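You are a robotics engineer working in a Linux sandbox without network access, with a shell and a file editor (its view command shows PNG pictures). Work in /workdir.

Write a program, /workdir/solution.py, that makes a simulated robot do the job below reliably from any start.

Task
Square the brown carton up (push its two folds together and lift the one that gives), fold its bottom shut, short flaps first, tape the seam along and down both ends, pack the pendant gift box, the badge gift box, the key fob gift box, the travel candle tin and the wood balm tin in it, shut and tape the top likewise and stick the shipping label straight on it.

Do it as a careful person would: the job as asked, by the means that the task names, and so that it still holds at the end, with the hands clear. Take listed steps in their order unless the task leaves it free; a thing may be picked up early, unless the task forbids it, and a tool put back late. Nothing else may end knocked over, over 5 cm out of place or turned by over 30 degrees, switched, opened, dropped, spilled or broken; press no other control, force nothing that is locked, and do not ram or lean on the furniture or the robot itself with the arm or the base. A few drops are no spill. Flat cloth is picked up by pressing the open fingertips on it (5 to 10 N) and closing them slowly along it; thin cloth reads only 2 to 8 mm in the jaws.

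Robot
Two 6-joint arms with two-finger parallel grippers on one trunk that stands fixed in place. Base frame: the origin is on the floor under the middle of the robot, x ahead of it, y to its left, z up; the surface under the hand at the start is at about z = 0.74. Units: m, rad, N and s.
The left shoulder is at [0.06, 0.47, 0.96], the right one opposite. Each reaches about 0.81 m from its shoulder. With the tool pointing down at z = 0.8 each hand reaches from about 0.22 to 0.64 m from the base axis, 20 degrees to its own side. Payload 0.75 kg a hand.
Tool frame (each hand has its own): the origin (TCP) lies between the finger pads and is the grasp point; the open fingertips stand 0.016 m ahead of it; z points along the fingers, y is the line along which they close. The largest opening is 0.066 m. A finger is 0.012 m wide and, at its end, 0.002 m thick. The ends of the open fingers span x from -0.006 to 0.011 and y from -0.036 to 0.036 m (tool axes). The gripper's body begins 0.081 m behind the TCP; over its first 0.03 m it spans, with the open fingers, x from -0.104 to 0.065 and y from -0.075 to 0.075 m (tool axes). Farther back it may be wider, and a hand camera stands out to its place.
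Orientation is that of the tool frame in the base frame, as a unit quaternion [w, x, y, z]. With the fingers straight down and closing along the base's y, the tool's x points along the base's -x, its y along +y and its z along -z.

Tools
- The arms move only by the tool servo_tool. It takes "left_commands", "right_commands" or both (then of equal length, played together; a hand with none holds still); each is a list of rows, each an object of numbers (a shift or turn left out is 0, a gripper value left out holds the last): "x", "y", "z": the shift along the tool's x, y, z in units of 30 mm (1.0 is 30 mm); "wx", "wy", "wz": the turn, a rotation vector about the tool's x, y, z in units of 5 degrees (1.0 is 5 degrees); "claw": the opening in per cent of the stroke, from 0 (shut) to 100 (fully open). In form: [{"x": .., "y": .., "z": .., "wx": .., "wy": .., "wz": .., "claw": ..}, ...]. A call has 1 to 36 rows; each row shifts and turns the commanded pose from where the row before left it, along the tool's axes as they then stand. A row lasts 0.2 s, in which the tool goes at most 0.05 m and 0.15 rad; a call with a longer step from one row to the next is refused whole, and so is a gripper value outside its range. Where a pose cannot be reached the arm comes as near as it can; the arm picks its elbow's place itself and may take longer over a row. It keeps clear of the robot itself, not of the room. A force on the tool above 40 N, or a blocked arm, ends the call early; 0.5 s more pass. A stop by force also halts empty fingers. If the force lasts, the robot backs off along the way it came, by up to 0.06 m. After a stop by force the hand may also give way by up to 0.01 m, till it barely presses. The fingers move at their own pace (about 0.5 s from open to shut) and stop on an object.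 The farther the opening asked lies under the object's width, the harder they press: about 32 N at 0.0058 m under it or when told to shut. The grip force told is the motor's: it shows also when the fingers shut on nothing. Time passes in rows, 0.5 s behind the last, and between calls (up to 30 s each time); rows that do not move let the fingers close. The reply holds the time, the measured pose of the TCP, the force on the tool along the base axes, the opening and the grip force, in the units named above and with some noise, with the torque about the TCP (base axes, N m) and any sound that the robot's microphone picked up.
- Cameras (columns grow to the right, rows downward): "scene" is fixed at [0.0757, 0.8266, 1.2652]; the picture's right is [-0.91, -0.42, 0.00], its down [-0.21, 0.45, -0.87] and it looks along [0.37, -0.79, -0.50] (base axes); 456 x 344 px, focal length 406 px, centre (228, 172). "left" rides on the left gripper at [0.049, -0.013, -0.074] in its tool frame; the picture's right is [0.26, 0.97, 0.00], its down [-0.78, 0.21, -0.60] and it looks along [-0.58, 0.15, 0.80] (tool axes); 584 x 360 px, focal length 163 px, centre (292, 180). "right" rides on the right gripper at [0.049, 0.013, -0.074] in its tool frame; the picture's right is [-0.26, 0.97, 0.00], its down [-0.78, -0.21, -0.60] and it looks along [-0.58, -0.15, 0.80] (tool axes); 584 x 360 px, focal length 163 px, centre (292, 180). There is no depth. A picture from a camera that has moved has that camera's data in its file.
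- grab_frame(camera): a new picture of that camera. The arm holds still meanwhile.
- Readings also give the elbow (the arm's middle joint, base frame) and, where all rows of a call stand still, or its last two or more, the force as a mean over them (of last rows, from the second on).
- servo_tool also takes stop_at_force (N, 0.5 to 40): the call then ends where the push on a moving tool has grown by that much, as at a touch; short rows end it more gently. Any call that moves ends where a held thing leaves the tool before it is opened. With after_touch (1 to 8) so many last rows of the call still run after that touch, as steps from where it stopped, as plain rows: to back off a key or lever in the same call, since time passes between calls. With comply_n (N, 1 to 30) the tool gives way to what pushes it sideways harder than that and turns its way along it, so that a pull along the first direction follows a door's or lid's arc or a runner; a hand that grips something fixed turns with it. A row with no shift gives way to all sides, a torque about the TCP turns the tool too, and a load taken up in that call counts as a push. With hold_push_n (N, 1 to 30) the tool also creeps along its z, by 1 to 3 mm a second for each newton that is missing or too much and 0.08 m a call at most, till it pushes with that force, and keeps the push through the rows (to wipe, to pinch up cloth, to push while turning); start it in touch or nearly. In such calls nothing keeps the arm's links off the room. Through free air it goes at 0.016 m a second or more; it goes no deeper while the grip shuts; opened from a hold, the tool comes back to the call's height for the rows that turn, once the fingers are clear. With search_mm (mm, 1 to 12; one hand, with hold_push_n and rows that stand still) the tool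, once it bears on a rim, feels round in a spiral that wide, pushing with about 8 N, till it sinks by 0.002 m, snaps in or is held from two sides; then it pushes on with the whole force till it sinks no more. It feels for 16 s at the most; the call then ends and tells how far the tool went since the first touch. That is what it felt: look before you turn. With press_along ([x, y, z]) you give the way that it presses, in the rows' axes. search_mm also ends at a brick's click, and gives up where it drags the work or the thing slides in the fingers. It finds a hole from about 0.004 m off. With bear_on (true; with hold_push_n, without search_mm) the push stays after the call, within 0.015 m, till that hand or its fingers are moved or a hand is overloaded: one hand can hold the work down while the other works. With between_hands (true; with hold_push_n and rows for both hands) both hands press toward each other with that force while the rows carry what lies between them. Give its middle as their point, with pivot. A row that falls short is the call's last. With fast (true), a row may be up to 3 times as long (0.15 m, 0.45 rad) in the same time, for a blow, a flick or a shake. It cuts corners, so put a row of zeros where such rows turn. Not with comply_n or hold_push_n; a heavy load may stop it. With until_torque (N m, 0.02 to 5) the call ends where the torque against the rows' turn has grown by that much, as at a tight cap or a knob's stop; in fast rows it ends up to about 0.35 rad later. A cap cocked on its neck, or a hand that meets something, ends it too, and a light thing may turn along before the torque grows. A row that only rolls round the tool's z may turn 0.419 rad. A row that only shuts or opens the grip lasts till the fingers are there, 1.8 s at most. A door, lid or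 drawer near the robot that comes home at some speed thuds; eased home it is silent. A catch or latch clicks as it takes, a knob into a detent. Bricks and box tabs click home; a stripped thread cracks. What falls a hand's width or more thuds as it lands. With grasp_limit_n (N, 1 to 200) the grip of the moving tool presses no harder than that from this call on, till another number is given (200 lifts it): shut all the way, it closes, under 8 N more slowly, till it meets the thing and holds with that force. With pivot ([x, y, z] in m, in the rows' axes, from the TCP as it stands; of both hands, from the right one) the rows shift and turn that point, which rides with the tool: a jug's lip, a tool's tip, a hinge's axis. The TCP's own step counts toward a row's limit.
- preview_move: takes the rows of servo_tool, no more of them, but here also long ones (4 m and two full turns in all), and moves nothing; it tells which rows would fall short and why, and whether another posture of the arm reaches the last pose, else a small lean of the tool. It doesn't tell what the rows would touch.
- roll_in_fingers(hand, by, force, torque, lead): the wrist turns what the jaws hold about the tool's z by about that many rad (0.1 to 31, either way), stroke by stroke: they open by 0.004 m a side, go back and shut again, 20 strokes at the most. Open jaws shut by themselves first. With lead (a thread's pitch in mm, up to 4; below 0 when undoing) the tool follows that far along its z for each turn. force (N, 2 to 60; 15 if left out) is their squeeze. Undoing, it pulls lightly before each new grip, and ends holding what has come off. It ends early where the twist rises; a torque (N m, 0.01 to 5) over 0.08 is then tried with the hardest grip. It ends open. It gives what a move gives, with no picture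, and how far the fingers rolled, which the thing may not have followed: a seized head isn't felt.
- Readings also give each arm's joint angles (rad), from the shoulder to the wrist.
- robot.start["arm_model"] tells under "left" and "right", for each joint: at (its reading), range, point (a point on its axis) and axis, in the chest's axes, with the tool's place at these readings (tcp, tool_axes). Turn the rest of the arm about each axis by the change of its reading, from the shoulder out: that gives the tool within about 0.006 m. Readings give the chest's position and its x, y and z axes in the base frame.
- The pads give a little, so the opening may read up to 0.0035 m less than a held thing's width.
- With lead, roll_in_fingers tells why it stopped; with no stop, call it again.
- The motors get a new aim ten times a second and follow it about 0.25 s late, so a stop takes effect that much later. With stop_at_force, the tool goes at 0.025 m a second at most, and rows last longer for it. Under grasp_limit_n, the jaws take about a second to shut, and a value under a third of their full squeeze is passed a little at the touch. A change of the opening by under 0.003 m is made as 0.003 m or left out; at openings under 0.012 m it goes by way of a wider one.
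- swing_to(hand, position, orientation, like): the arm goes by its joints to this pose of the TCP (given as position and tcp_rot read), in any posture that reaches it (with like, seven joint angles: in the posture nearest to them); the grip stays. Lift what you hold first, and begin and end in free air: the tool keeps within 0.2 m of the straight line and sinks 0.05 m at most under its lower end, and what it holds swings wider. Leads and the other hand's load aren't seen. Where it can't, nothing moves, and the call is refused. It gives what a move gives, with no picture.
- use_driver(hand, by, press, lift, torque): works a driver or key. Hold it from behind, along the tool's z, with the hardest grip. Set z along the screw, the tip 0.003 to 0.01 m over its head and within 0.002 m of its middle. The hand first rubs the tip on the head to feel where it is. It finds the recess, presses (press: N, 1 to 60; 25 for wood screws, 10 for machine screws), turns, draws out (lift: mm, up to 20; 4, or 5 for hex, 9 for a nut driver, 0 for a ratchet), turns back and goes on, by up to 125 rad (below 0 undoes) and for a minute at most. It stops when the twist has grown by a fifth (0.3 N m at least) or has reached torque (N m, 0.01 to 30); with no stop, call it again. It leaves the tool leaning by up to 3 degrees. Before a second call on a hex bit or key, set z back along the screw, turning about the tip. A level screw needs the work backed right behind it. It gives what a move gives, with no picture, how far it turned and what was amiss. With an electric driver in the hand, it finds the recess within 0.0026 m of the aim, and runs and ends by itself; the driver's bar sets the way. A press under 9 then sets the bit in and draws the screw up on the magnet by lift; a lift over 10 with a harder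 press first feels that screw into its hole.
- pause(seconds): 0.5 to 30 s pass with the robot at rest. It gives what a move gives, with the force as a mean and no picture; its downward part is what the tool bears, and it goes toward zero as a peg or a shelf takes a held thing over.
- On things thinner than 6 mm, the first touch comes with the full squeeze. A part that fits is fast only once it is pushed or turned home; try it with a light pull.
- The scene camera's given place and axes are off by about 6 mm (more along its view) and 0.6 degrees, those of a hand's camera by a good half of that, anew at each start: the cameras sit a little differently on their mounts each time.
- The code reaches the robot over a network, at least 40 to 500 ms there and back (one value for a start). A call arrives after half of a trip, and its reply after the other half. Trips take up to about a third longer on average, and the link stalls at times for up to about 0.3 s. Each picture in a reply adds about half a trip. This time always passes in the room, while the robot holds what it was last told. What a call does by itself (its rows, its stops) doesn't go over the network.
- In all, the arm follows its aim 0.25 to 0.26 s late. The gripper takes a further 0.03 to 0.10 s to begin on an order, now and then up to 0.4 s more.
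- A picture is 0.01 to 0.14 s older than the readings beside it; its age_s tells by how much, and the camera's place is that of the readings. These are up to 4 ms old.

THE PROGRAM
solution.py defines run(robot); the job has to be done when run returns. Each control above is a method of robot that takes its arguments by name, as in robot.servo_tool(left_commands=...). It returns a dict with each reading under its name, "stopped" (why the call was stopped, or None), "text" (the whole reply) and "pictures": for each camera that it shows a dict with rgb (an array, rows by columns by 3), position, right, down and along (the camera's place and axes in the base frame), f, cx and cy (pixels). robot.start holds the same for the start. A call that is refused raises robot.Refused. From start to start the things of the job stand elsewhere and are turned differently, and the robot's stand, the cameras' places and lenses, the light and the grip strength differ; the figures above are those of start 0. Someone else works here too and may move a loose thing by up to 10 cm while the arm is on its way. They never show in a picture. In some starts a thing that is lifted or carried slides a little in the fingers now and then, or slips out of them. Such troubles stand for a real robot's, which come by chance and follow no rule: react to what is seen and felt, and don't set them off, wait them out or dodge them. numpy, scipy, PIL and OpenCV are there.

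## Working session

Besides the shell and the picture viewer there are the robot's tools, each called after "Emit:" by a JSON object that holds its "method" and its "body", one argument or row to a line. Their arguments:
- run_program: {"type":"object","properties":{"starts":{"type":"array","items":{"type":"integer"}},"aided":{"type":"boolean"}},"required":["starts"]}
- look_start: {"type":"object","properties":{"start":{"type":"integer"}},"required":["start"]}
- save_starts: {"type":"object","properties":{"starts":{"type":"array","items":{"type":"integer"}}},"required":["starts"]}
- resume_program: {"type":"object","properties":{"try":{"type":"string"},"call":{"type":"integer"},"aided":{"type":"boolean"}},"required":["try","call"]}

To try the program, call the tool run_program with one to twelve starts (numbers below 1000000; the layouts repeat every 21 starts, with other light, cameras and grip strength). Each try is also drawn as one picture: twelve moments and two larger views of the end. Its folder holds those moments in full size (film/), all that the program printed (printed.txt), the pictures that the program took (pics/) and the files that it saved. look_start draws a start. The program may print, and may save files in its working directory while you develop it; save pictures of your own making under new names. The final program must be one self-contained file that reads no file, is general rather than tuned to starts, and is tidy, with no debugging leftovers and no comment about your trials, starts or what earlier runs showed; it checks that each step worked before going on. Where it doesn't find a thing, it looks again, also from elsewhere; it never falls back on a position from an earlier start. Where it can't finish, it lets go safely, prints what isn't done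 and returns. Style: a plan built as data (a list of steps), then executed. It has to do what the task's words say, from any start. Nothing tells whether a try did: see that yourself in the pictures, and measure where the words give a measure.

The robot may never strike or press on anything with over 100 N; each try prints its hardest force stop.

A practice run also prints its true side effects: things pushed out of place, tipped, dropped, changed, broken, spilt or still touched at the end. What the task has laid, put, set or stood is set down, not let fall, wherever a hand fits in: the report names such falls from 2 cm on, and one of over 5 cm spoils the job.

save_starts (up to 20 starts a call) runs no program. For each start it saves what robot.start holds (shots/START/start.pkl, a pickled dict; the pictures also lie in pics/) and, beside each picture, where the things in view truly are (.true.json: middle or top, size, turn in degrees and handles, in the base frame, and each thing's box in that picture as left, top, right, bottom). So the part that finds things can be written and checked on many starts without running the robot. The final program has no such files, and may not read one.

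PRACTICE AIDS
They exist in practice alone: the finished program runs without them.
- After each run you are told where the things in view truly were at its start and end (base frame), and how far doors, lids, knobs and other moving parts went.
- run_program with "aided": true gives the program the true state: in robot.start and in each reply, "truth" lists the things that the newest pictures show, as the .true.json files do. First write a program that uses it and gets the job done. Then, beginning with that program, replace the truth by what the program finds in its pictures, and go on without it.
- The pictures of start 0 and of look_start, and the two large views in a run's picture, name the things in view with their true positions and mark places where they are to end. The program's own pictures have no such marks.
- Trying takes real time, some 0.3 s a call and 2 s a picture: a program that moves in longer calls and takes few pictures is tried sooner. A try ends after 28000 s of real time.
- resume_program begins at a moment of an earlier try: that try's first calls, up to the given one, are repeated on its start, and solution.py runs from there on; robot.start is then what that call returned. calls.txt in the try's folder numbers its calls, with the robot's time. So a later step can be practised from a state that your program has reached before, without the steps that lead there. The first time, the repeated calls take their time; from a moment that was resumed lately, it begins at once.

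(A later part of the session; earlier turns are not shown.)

```bash
cd /workdir; ls; ls w w/src; wc -l w/src/*; cat w/src/7_carton.py
```

```text
pics
runs
shots
solution.py
start0
w
w:
a.png
b.png
base.py
bot.py
c.png
c1.py
c2.py
c3.py
c4.py
c5.py
c6.py
c7.py
c8.py
c9.py
camfit.pkl
dabs.py
dev.py
dry.py
g.py
gunseq.py
lg.py
lib.py
mc.py
mk.py
mk.sh
mont.py
r.py
rect.py
rep.py
s1.py
s2.py
s3.py
seq.py
sq.py
src
stiff.py
t1.py
t2.py
t3.py
t4.py
td.py
truth.py
v.py
vis.py

w/src:
1_geometry.py
2_vision.py
3_things.py
4_calibration.py
5_motion.py
6_setup.py
7_carton.py
8_taping.py
8a_packing.py
8b_label.py
9_plan.py
  177 w/src/1_geometry.py
  227 w/src/2_vision.py
  139 w/src/3_things.py
   50 w/src/4_calibration.py
  219 w/src/5_motion.py
  246 w/src/6_setup.py
  182 w/src/7_carton.py
  243 w/src/8_taping.py
  102 w/src/8a_packing.py
  120 w/src/8b_label.py
   77 w/src/9_plan.py
 1782 total


# ---------------------------------------------------------------- turning and folding

STANDING = TABLE + 0.051 + FLAP
SEATED = TABLE + 0.051 + BOARD / 2
ON_ITS_SIDE = TABLE + WIDTH / 2 + BOARD
SHORT_RIM, LONG_RIM = 0.0475, 0.051
TOP, END = LONG_RIM + BOARD / 2, (LENGTH + BOARD) / 2


def level(x, y, z, yaw=0):
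    return shift(x, y, z) @ turn(Z, yaw)


def slew(job, end):
    """Bring the shut carton to another place on the table."""
    for _ in range(3):
        drag(job, job.carton.deck(), end, 0.092, TOP, 5)
        watch(job)
        track(job)
        distance, angle = apart(job.carton.deck(), end)
        if distance < 0.015 and angle < 0.1:
            return
    raise Trouble("the carton does not follow the fingers")


def roll(job, first, last, grip, end, top):
    """Take the carton between both hands by its end walls, and set it down at `end` with its top facing `top`.

    The hands roll from `first` to `last`: at 0 their cameras face the robot, at 90 upward.
    `grip` gives how far ahead of the middle they hold at 0, how far above it, and by how much the
    right hand is above that and the left below: so their squeeze brings leaning walls square.
    """
    rig, before, start = job.rig, job.carton, job.carton.deck()

    def turned():
        return along(job.carton.pose, Z) @ top > 0.7

    def square():
        return abs(job.carton.squared - 90) < 6

    def hands(frame, t, play=0, squeeze=0):
        angle = first + t * (last - first)
        tilt = 9 * sin(angle)
        return both(lambda s: tip(vec(grip[0], s * (END + play), grip[1] - s * grip[2]),
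                                  pointing(vec(sin(tilt), -s * cos(tilt), 0), -X), -s * squeeze * Y)
                    .moved(frame @ turn(Y, angle)))

    def aloft(frame):
        return shift(0, 0, 0.905 - frame[2, 3]) @ frame

    if turned():
        if square():
            return
        first = last
    rig.travel(hands(shift(0.11 * Z) @ start, 0, 0.035), claw=94)
    rig.move(hands(shift(0.03 * Z) @ start, 0, 0.018), hands(start, 0, 0.014))
    print(' z%.0f,%.0f' % (rig.miss("left")[2] * 1e3, rig.miss("right")[2] * 1e3), end='')
    rig.settle(*HANDS)
    rig.move(hands(start, 0), hands(start, 0, 0, 10), step=0.004)
    try:
        rig.move(*[hands(blend(aloft(start), aloft(end), t), t, 0, 10) for t in np.linspace(0, 1, 13)], step=0.015)
    except Blocked:
        rig.move(hands(aloft(start), 0, 0, 10), hands(start, 0, 0, 10), step=0.01)
        raise
    rig.move(hands(shift(0.012 * Z) @ end, 1, 0, 10), step=0.012)
    rig.move(hands(shift(-0.002 * Z) @ end, 1, 0, 10), step=0.004)
    rig.move(*[hands(end, 1, 0, squeeze) for squeeze in (8, 6, 4, 2, 0)], hands(end, 1, 0.014), step=0.002)
    rig.move(hands(shift(0.02 * Z) @ end, 1, 0.025), hands(shift(0.11 * Z) @ end, 1, 0.045))
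    job.carton = replace(before, pose=end @ turn(Y, last - first) @ inv(start) @ before.pose, squared=88)
    watch(job)
    track(job, guesses=[job.carton, before], squared=4)
    if not turned():
        raise Trouble("the carton has slipped from the hands")
    if not square():
        raise Trouble("the walls are not square")


def fold_short_flaps(job, to):
    """Push both short flaps in and crease them in the jaws, so that they stay in.

    The push begins briskly, since the open tube shears under a slow one. While the hands hold
    the end walls they take the carton to `to`.
    """
    rig, deck = job.rig, job.carton.deck()

    def pushing(angle, radius, tilt, gap=0.003):
        inward, height = radius * sin(angle) - gap * cos(angle), radius * cos(angle) + gap * sin(angle)
        return both(lambda s: tip(vec(0, s * (LENGTH / 2 - inward), SHORT_RIM + height), leaning(s, tilt)).moved(deck))

    def astride(inward, height, tilt, frame=deck):
        return both(lambda s: tip(vec(0, s * (LENGTH / 2 - inward), SHORT_RIM + height), leaning(s, tilt)).moved(frame))

    rig.travel(pushing(-20, 0.1, 45), claw=0)
    rig.move(pushing(-15, 0.06, 50))
    rig.move(pushing(25, 0.06, 47), pushing(55, 0.057, 41), step=0.044, swivel=0.13)
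    rig.move(*[pushing(a, 0.055, 55 - 0.3 * a) for a in range(60, 91, 10)],
             *[pushing(a, 0.05, 28 - (a - 90) / 4) for a in range(100, 131, 10)], step=0.012)
    rig.move(*[pushing(a, 0.05, 22) for a in range(120, 50, -15)], astride(0.016, 0.045, 8))
    rig.move(astride(0.016, 0.03, 8), claw=85)
    rig.move(astride(0.016, -0.042, 8), step=0.01)
    rig.move(astride(0.008, -0.042, 5), claw=40)
    rig.move(astride(0.004, -0.042, 2), claw=10)
    rig.hold(*HANDS)
    if min(rig.reading[hand + "_grip_force"] for hand in HANDS) < 4:
        raise Trouble("a short flap is not in the jaws")
    rig.move(astride(0.005, -0.042, 6), claw=22)
    rig.move(*[astride(0.005, -0.042 + 0.012 * sin(180 * t) ** 0.5, 6, blend(deck, to, t)) for t in np.linspace(0.05, 0.95, 10)],
             astride(0.005, -0.042, 6, to), step=0.015)
    rig.move(astride(0.016, -0.035, 10, to), claw=85)
    rig.move(astride(0.016, 0.03, 22, to), step=0.015)
    rig.move({hand: tip(apply(rig.goal(hand).pose, TIP) + Z * 0.075, homeward(hand, rig.goal(hand).pose, 40)) for hand in HANDS})
    job.carton = replace(job.carton.folded(SHORT, 98), pose=to @ inv(deck) @ job.carton.pose)
    watch(job)
    track(job, squared=3)


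def on_long_flap(side, angle, radius, gap):
    """A point off the outer face of the far (1) or near (-1) long flap."""
    inward, height = radius * sin(angle) - gap * cos(angle), radius * cos(angle) + gap * sin(angle)
    return vec(side * (WIDTH / 2 + 0.001 - inward), 0, LONG_RIM + height)


def fold_long_flaps(job, to):
    """Fold the near long flap and then the far one, and slide the carton to `to` while both are down.

    A push on one flap would shove the light carton away: so the left finger first backs it, low on
    the far flap, and then the right finger holds it down. The flaps spring back half way.
    """
    rig, before, deck = job.rig, job.carton, job.carton.deck()
    start = min(before.long_flaps().max(), 10)
    rest, ways = max(start, -25), {1: tilted(DOWN, 52, 50), -1: tilted(DOWN, 210, 42)}

    def finger(side, angle, force=0, out=0, frame=deck):
        radius, slope = np.interp(angle, (-45, 0, 35, 90), (0.068, 0.064, 0.063, 0.056)) + out, max(angle, 0)
        return tip(on_long_flap(side, angle, radius, 0.004), ways[side], -force * vec(side * cos(slope), 0, sin(slope))).moved(frame)

    def pushing(angle, force=0, out=0, frame=deck):
        return both(lambda s: finger(s, angle, force, out, frame))

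    def bending(angle, since=start):
        return min(0.55 * (angle - since + 2), np.interp(angle, (25, 65, 90), (7, 4, 5)))

    rig.travel(pushing(start / 2 - 12, out=0.075), pushing(start - 14, out=0.035), claw=0)
    rig.move(pushing(start - 10))
    rig.settle(*HANDS)
    rig.move(*[pushing(angle, bending(angle)) for angle in np.linspace(start - 2, 15, 5)], step=0.008)
    rig.move(*[{"left": finger(1, rest + give, bending(angle) * cos(angle), -0.024), "right": finger(-1, angle, bending(angle))}
               for angle, give in ((30, 20), (45, 20), (60, 14), (75, 7), (90, -2))], step=0.008)
    rig.move(*[{"left": finger(1, angle, bending(angle, rest)), "right": finger(-1, 90, 14)}
               for angle in np.linspace(rest - 2, 90, 10)], step=0.008)
    rig.move(pushing(90, 10), pushing(90, 6), pushing(90, 6, frame=to), step=0.008)
    rig.move(*[pushing(angle, 0, out, to) for angle, out in ((80, 0), (60, 0), (40, 0.007), (25, 0.037))], step=0.012)
    before = job.carton = replace(before, pose=to @ inv(deck) @ before.pose)
    watch(job)
    track(job, guesses=[before.folded(walls, 49) for walls in (LONG, LONG[:1], LONG[1:])], squared=2, flaps=(8, 0))
    if job.carton.long_flaps().min() < 35:
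        raise Trouble("a long flap still stands up")
    if apart(job.carton.deck(), to)[0] > 0.02:
        raise Trouble("the carton has slid away")


def spread_long_flaps(job):
    """Bend both long flaps out, to make room for a hand in the carton."""
    rig, deck = job.rig, job.carton.deck()
    ways = {1: tilted(turn(Z, 90) @ DOWN, 124, 36), -1: tilted(turn(Z, -90) @ DOWN, 289, 33)}

    def pushing(angle, radius, force=0):
        return both(lambda s: tip(on_long_flap(s, angle, radius, -0.004), ways[s],
                                  force * vec(s * cos(angle), 0, sin(angle)), PAD * vec(1, -1, 1)).moved(deck))

    rig.travel(pushing(6, 0.11), claw=100)
    rig.move(pushing(10, 0.06))
    rig.settle(*HANDS)
    rig.move(*[pushing(angle, 0.06, force) for angle, force in ((0, 0), (-8, 4), (-20, 6), (-35, 6), (-50, 6), (-65, 5), (-80, 5))], step=0.008)
    rig.move(*[pushing(angle, 0.06) for angle in (-65, -45, -25)], pushing(-10, 0.11), step=0.012)
    job.carton = job.carton.folded(LONG, -40)
    watch(job)
    track(job, flaps=(12, 0))
    if job.carton.long_flaps().max() > -22:
        raise Trouble("a long flap still stands up")
```

```bash
cd /workdir; awk '/^def fold_long_flaps/,/^def [a-z_]+\(/{print}' runs/102_start12/solution.py | head -5; grep -n "def fold_long_flaps" runs/102_start12/solution.py; sed -n "$(grep -n 'def fold_long_flaps' runs/102_start12/solution.py | cut -d: -f1),+75p" runs/102_start12/solution.py
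```

```text
def fold_long_flaps(job):
1182:def fold_long_flaps(job):
def fold_long_flaps(job):
    """Push both long flaps in at once; they spring back half way."""
    rig, deck, start = job.rig, job.carton.deck(), min(job.carton.long_flaps().max(), 10)
    ways = {1: tilted(DOWN, 52, 50), -1: tilted(DOWN, 210, 42)}

    def pushing(angle, force=0, out=0):
        radius, slope = np.interp(angle, (-45, 0, 35, 90), (0.068, 0.064, 0.063, 0.056)) + out, max(angle, 0)
        return both(lambda s: tip(on_long_flap(s, angle, radius, 0.004), ways[s],
                                  -force * vec(s * cos(slope), 0, sin(slope))).moved(deck))

    def bending(angle):
        return pushing(angle, min(0.55 * (angle - start + 2), np.interp(angle, (25, 65, 90), (7, 4, 5))))

    rig.travel(pushing(start / 2 - 12, out=0.075), pushing(start - 14, out=0.035), claw=0)
    rig.move(pushing(start - 10))
    rig.settle(*HANDS)
    rig.move(*map(bending, np.linspace(start - 2, 35, 8)), step=0.008)
    rig.move(*map(bending, (50, 65, 80, 90)), pushing(90, 10), step=0.008)
    rig.move(pushing(80), pushing(60), pushing(40, out=0.007), pushing(25, out=0.037), step=0.012)
    job.carton = job.carton.folded(LONG, 49)
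    watch(job)
    track(job, squared=2, flaps=(8, 0))
    if job.carton.long_flaps().min() < 35:
        raise Trouble("a long flap still stands up")


def spread_long_flaps(job):
    """Bend both long flaps out, to make room for a hand in the carton."""
    rig, deck = job.rig, job.carton.deck()
    ways = {1: tilted(turn(Z, 90) @ DOWN, 124, 36), -1: tilted(turn(Z, -90) @ DOWN, 289, 33)}

    def pushing(angle, radius, force=0):
        return both(lambda s: tip(on_long_flap(s, angle, radius, -0.004), ways[s],
                                  force * vec(s * cos(angle), 0, sin(angle)), PAD * vec(1, -1, 1)).moved(deck))

    rig.travel(pushing(6, 0.11), claw=100)
    rig.move(pushing(10, 0.06))
    rig.settle(*HANDS)
    rig.move(*[pushing(angle, 0.06, force) for angle, force in ((0, 0), (-8, 4), (-20, 6), (-35, 6), (-50, 6), (-65, 5), (-80, 5))], step=0.008)
    rig.move(*[pushing(angle, 0.06) for angle in (-65, -45, -25)], pushing(-10, 0.11), step=0.012)
    job.carton = job.carton.folded(LONG, -40)
    watch(job)
    track(job, flaps=(12, 0))
    if job.carton.long_flaps().max() > -22:
        raise Trouble("a long flap still stands up")


# ---------------------------------------------------------------- taping

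GRIP = shift(0.05, 0, -0.005) @ axes(X, -Y, -Z) @ turn(Y, 35)
GUN_HULL = np.vstack([drum(*ROLLER[:2], ROLLER_RADIUS, (-0.029, 0.025))[0], TAPE_ROLL.corners,
                      block((0.06, 0.2), (-0.02, 0.03), (-0.029,))])


def gun_goal(job, gun, push=0 * Z):
    """The right hand's goal that puts the gun at this pose.

    A gun that has cocked in the jaws is left so, and only its roller is brought to its place.
    """
    cocked = turn_about(ROLLER, Z, -np.degrees(np.arcsin(job.gun_in_tool[1, 0])))
    return Goal(gun @ cocked @ inv(job.gun_in_tool), np.array(push, float), apply(job.gun_in_tool, ROLLER))


def reared(lying, t, lift=0):
    """The gun on its way from lying flat (t = 0) to standing on its roller (t = 1).

    It swings to the right of the forearm's line meanwhile, to keep the wrist from passing through straight.
    """
    swing = np.clip(heading(place(lying) - SHOULDER["right"]) - 33 - heading(lying[:3, 0]), -50, -10)
    gun = lying @ turn_about(HUB, Z, swing * t) @ shift(ROLLER) @ turn(Y, 45 * t) @ turn(X, 55 * t ** 3) @ shift(-ROLLER)
    return shift(0, 0, TABLE + lift - apply(gun, GUN_HULL)[:, 2].min()) @ gun


def see_gun(job):
    """Bring the gun's pose in the hand up to date."""
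    rig, known = job.rig, job.gun_in_tool
```

```bash
cd /workdir; cat w/src/5_motion.py; cat w/src/9_plan.py; cat /tmp/f.py
```

```text
# ---------------------------------------------------------------- motion

STIFFNESS = vec(75, 250, 220, 75, 150, 13)            # N m / rad
FRICTION = vec(1.8, 13.0, 8.0, 4.0, 4.0, 3.8) / 1000  # rad that a joint trails its command
SAG = vec(0, 0.045, 0.016, 0.113, 0.13, 0)            # rad / m of the hand's lever
TIP = vec(0.003, 0, 0.016)
FINGER = 0.033


@dataclass
class Goal:
    """A true pose of the tool, and the force that it is to push with at a point of the tool."""
    pose: np.ndarray
    push: np.ndarray = field(default_factory=lambda: np.zeros(3))
    at: np.ndarray = field(default_factory=TIP.copy)

    def moved(self, T):
        return replace(self, pose=T @ self.pose, push=along(T, self.push))

    def toward(self, other, t):
        pose = blend(self.pose @ shift(other.at), other.pose @ shift(other.at), t) @ shift(-other.at)
        return Goal(pose, (1 - t) * self.push + t * other.push, other.at)


def tip(point, way, push=0 * Z, at=TIP):
    """The goal that brings the fingertips (or the tool's point `at`) to a point."""
    return Goal(shift(point) @ attitude(way) @ shift(-at), np.array(push, float), at)


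class Arm:
    """Turns true joint angles into commands that allow for offsets, friction, sag and loads."""

    def __init__(self, hand, read):
        self.hand = hand
        self.offset = np.zeros(6)
        self.weight, self.weight_at = 0, np.zeros(3)
        self.anchor(read)

    def anchor(self, q):
        self.q = self.strained = q
        self.goal = Goal(forward(self.hand, q))
        self.sent = forward(self.hand, q - self.offset)
        self.slack, self.trim = np.zeros(6), np.zeros(6)

    def solve(self, pose, near=None):
        q = inverse(self.hand, pose, self.q if near is None else near)
        read = q - self.offset
        if apart(forward(self.hand, q), pose)[0] > 0.004 or (read < JOINT_LOW).any() or (read > JOINT_HIGH).any():
            raise Trouble(f"the {self.hand} arm cannot reach {place(pose).round(2)}")
        return q

    def command(self, q, goal):
        load = torques(self.hand, q, goal.at, goal.push) + torques(self.hand, q, self.weight_at, Z * self.weight)
        strained = q + self.trim + load / STIFFNESS
        self.slack = np.clip(self.slack + (strained - self.strained) / 0.0015, -1, 1)
        self.q, self.goal, self.strained = q, goal, strained
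        lift = SAG * torques(self.hand, q, -Z * 0.12, Z)
        return forward(self.hand, strained - self.offset + self.slack * FRICTION + lift)

    def row(self, pose):
        step, self.sent = inv(self.sent) @ pose, pose
        values = np.r_[place(step) / 0.03, np.degrees(rotvec(step)) / 5]
        return dict(zip(("x", "y", "z", "wx", "wy", "wz"), values.tolist()))


class Rig:
    """The robot's arms, cameras and microphone."""

    def __init__(self, robot):
        self.robot, self.reading, self.sounds = robot, robot.start, []
        self.calibration = Calibration()
        self.arms = {hand: Arm(hand, self.read(hand)) for hand in HANDS}
        self.whites = {name: View(picture).white for name, picture in robot.start["pictures"].items()}

    def call(self, tool, **arguments):
        reply = getattr(self.robot, tool)(**arguments)
        self.sounds += [line for line in reply["text"].splitlines() if line.startswith("heard")]
        if "left_position" in reply:
            self.reading = reply
        return reply

    def heard(self, sound):
        """Whether this sound has come since it was last asked."""
        heard, self.sounds = any(sound in line for line in self.sounds), []
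        return heard

    def read(self, hand):
        return np.delete(self.reading[hand + "_joint angles"], 2)

    def joints(self, hand):
        return self.read(hand) + self.arms[hand].offset

    def tool(self, hand):
        return forward(hand, self.joints(hand))

    def goal(self, hand):
        return self.arms[hand].goal

    def gap(self, hand):
        return self.reading[hand + "_finger_gap"]

    def adopt(self, calibration):
        self.calibration = calibration
        for hand, arm in self.arms.items():
            change, arm.offset = calibration.offset[hand] - arm.offset, calibration.offset[hand]
            arm.q, arm.strained = arm.q + change, arm.strained + change
            arm.goal = Goal(forward(hand, arm.q))

    def look(self, camera):
        view = View(self.call("grab_frame", camera=camera)["pictures"][camera], self.whites[camera])
        view.camera = camera
        if camera in HANDS:
            view.joints = self.read(camera)
            view.in_tool = inv(forward(camera, view.joints)) @ view.told
        view.pose = self.calibration.pose(view)
        return view

    def send(self, tracks, claw, **options):
        """Send tracks as rows; returns why the robot stopped, if it did."""
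        poses = {hand: [self.arms[hand].command(*step) for step in track] for hand, track in tracks.items()}
        rows = {hand: [] for hand in tracks}
        for step in zip(*poses.values()):
            ends = {hand: (self.arms[hand].sent, pose) for hand, pose in zip(poses, step)}
            parts = int(max(max(np.divide(apart(*pair), (0.045, 0.14))) for pair in ends.values())) + 1
            for hand, pair in ends.items():
                rows[hand] += [self.arms[hand].row(blend(*pair, (k + 1) / parts)) for k in range(parts)]
        for hand, opening in claw.items():
            if opening is not None:
                rows[hand][0]["claw"] = float(opening)
        for first in range(0, max(map(len, rows.values())), 36):
            commands = {hand + "_commands": rows[hand][first:first + 36] for hand in rows}
            reply = self.call("servo_tool", **commands, **options)
            if reply["stopped"] or "out of reach" in reply["text"]:
                return reply["stopped"] or "a pose is out of reach"

    def play(self, tracks, claw=None, **options):
        """Play, for each hand, a list of (joint angles, goal); the lists are equally long.

        Joint friction alone can read as a force stop, so a move is taken up again while it gets on.
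        """
        claw = claw if isinstance(claw, dict) else dict.fromkeys(tracks, claw)
        idle, stalls = {hand: (arm.q, arm.goal) for hand, arm in self.arms.items()}, 0
        while why := self.send(tracks, claw, **options):
            for hand in HANDS:
                self.swing(hand, self.joints(hand))
            distances = sum(norm([q - self.joints(hand) for q, _ in track], axis=1) for hand, track in tracks.items())
            stalls += distances.argmin() < 2
            if stalls > 3:
                raise Blocked(why)
            tracks = {hand: tracks.get(hand, [idle[hand]] * len(distances))[distances.argmin():] for hand in HANDS}

    def move(self, *stages, step=0.02, swivel=0.08, **options):
        """Go in straight lines through stages, each of them a goal for one hand or both."""
        tracks = {hand: [(self.arms[hand].q, self.goal(hand))] for hand in stages[0]}
        for stage in stages:
            n = int(max(max(np.divide(apart(tracks[h][-1][1].pose, stage[h].pose), (step, swivel))) for h in tracks)) + 1
            for hand, track in tracks.items():
                q, start = track[-1]
                for k in range(n):
                    goal = start.toward(stage[hand], (k + 1) / n)
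                    track.append((self.arms[hand].solve(goal.pose, q), goal))
        self.play({hand: track[1:] for hand, track in tracks.items()}, **options)

    def travel(self, *stages, step=0.035, swivel=0.12, **options):
        """Go through free air by the joints; a stage gives each hand a goal or joint angles."""
        tracks = {hand: [self.arms[hand].q] for hand in stages[0]}
        for stage in stages:
            ends, n = {}, 1
            for hand, track in tracks.items():
                end = stage[hand]
                ends[hand] = self.arms[hand].solve(end.pose, track[-1]) if isinstance(end, Goal) else np.array(end)
                poses = [forward(hand, q) for q in np.linspace(track[-1], ends[hand], 11)]
                n = max(n, 1 + int(10 * max(max(np.divide(apart(*p), (step, swivel))) for p in zip(poses, poses[1:]))))
            for hand, track in tracks.items():
                track += list(np.linspace(track[-1], ends[hand], n + 1)[1:])
        for hand in tracks:
            self.arms[hand].trim = np.zeros(6)
        self.play({h: [(q, Goal(forward(h, q))) for q in track[1:]] for h, track in tracks.items()}, **options)

    def swing(self, hand, q):
        """A joint move by the robot itself: it can flip the wrist, and it sets the command anew."""
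        arm = self.arms[hand]
        arm.anchor(q)
        arm.sent = arm.command(q, arm.goal)
        for _ in range(2):
            why = self.call("swing_to", hand=hand, position=place(arm.sent).tolist(),
                            orientation=np.roll(Rotation.from_matrix(arm.sent[:3, :3]).as_quat(), 1).tolist(),
                            like=np.insert(q - arm.offset, 2, 0).tolist())["stopped"]
            if not why:
                return
        arm.anchor(self.joints(hand))
        raise Blocked(why)

    def hold(self, *hands, **options):
        self.play({hand: [(self.arms[hand].q, self.goal(hand))] for hand in hands}, **options)

    def grip(self, hand, opening, limit=200):
        self.hold(hand, claw=opening, grasp_limit_n=limit)

    def miss(self, hand):
        """How far the point that the goal is about lies from where it should."""
        goal = self.goal(hand)
        return apply(self.tool(hand), goal.at) - apply(goal.pose, goal.at)

    def settle(self, *hands, within=0.0012):
        """Take out what friction has left, in free air."""
        for _ in range(3):
            astray = [hand for hand in hands if norm(self.miss(hand)) > within]
            if not astray:
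                return
            for hand in astray:
                self.arms[hand].trim += 0.7 * (self.arms[hand].q - self.joints(hand))
            self.hold(*astray)

    def nudge(self, step=0.02, claw=None, **shifts):
        """Shift hands from their goals, and end their push."""
        self.move({h: Goal(shift(d) @ self.goal(h).pose) for h, d in shifts.items()}, step=step, claw=claw)



# ---------------------------------------------------------------- the plan

BOTTOM_UP, TOP_UP = (level(0.41, -0.085, height, 47) for height in (STANDING, SEATED))
LABEL_PLACE = level(0.031, 0, TOP, 180)
PLAN = [
    ("look round and calibrate the arms", survey),
    ("square the carton up", square_up),
    ("stand it bottom up", roll, 0, 90, (-0.035, 0.032, 0.008), level(0.385, 0, STANDING), -Z),
    ("fold the bottom's short flaps", fold_short_flaps, BOTTOM_UP),
    ("fold the bottom's long flaps", fold_long_flaps, BOTTOM_UP),
    ("tape the bottom", tape),
    ("turn the carton straight", slew, level(0.41, 0, STANDING)),
    ("lay it on its side", roll, 90, 0, (-0.035, 0.028, 0), level(0.345, 0.02, ON_ITS_SIDE), X),
    ("stand it on its bottom", roll, 9, -81, (0.026, 0.034, 0), level(0.36, 0.045, SEATED), Z),
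    ("open the top wide", spread_long_flaps),
    ("pack the pendant gift box", pack, PENDANT, level(0.036, 0, FLOOR)),
    ("pack the badge gift box", pack, BADGE, level(-0.036, 0, FLOOR, 180)),
    ("pack the key fob gift box", pack, KEY_FOB, level(-0.028, 0, FLOOR + 2 * BADGE.height, 180)),
    ("pack the travel candle tin", pack, CANDLE, level(0.04, 0, FLOOR + 2 * PENDANT.height)),
    ("pack the wood balm tin", pack, BALM, level(-0.019, 0.004, FLOOR + 2 * (BADGE.height + KEY_FOB.height), 90)),
    ("fold the top's short flaps", fold_short_flaps, TOP_UP),
    ("fold the top's long flaps", fold_long_flaps, TOP_UP),
    ("tape the top", tape),
    ("lay the label on", lay_label, LABEL_PLACE),
    ("press the label down", press_label, LABEL_PLACE),
]


def withdraw(job, hand):
    """Open a hand where it is, lift it clear of the work and bring it to rest."""
    rig = job.rig
    rig.arms[hand].weight = 0
    rig.swing(hand, rig.joints(hand))
    rig.grip(hand, 100)
    with suppress(Trouble):
        rig.nudge(**{hand: along(rig.goal(hand).pose, -0.015 * Z)})
        while rig.goal(hand).pose[2, 3] < 1:
            rig.nudge(**{hand: 0.04 * Z})
    rig.swing(hand, vec(*REST))


def let_go(job):
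    """Put back what the hands hold, and bring them clear; a hand that holds nothing goes first."""
    put_back = dict(job.put_back)
    for hand in sorted(HANDS, key=lambda hand: hand in put_back):
        with suppress(Trouble, job.rig.robot.Refused):
            if hand in put_back:
                put_back[hand](job)
        with suppress(Trouble, job.rig.robot.Refused):
            withdraw(job, hand)
    job.put_back.clear()


def carry_out(job, name, action, *arguments):
    """Try a step up to three times; tells whether it worked."""
    for attempt in range(3):
        try:
            if attempt and job.carton is not None and job.carton.squared > 30:
                watch(job)
                track(job, squared=3, flaps=(8, 0))
            action(job, *arguments)
            return True
        except (Trouble, job.rig.robot.Refused) as why:
            print(f"Could not {name}: {why}."); failed(job, why)
            let_go(job)
    return False


def run(robot):
    job = Job(robot)
    for number, step in enumerate(PLAN):
        if not carry_out(job, *step):
            print("Not done:", "; ".join(name for name, *_ in PLAN[number:]))
            return
    print("The carton is packed, taped and labelled.")
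exec(open('/workdir/w/lib.py').read())
run,a,b=sys.argv[1],int(sys.argv[2]),int(sys.argv[3]);D=turn(Z,-47);print(run)
out={}
for e in pickle.load(open(rd(run)+'/log.pkl','rb')):
    if a<=e['n']<=b and norm(e['push'])>.5:
        T=forward(e['h'],e['got']);G=forward(e['h'],e['q']);f=lambda v:'%4.0f %4.0f'%tuple(along(D,np.array(v))[::2])
        out.setdefault(e['n'],[]).append(f"{e['h'][0]} miss {f((apply(T,TIP)-apply(G,TIP))*1e3)} push {f(e['push'])} F {f(e['F'])}")
for n,v in out.items(): print(n,' | '.join(v))
```

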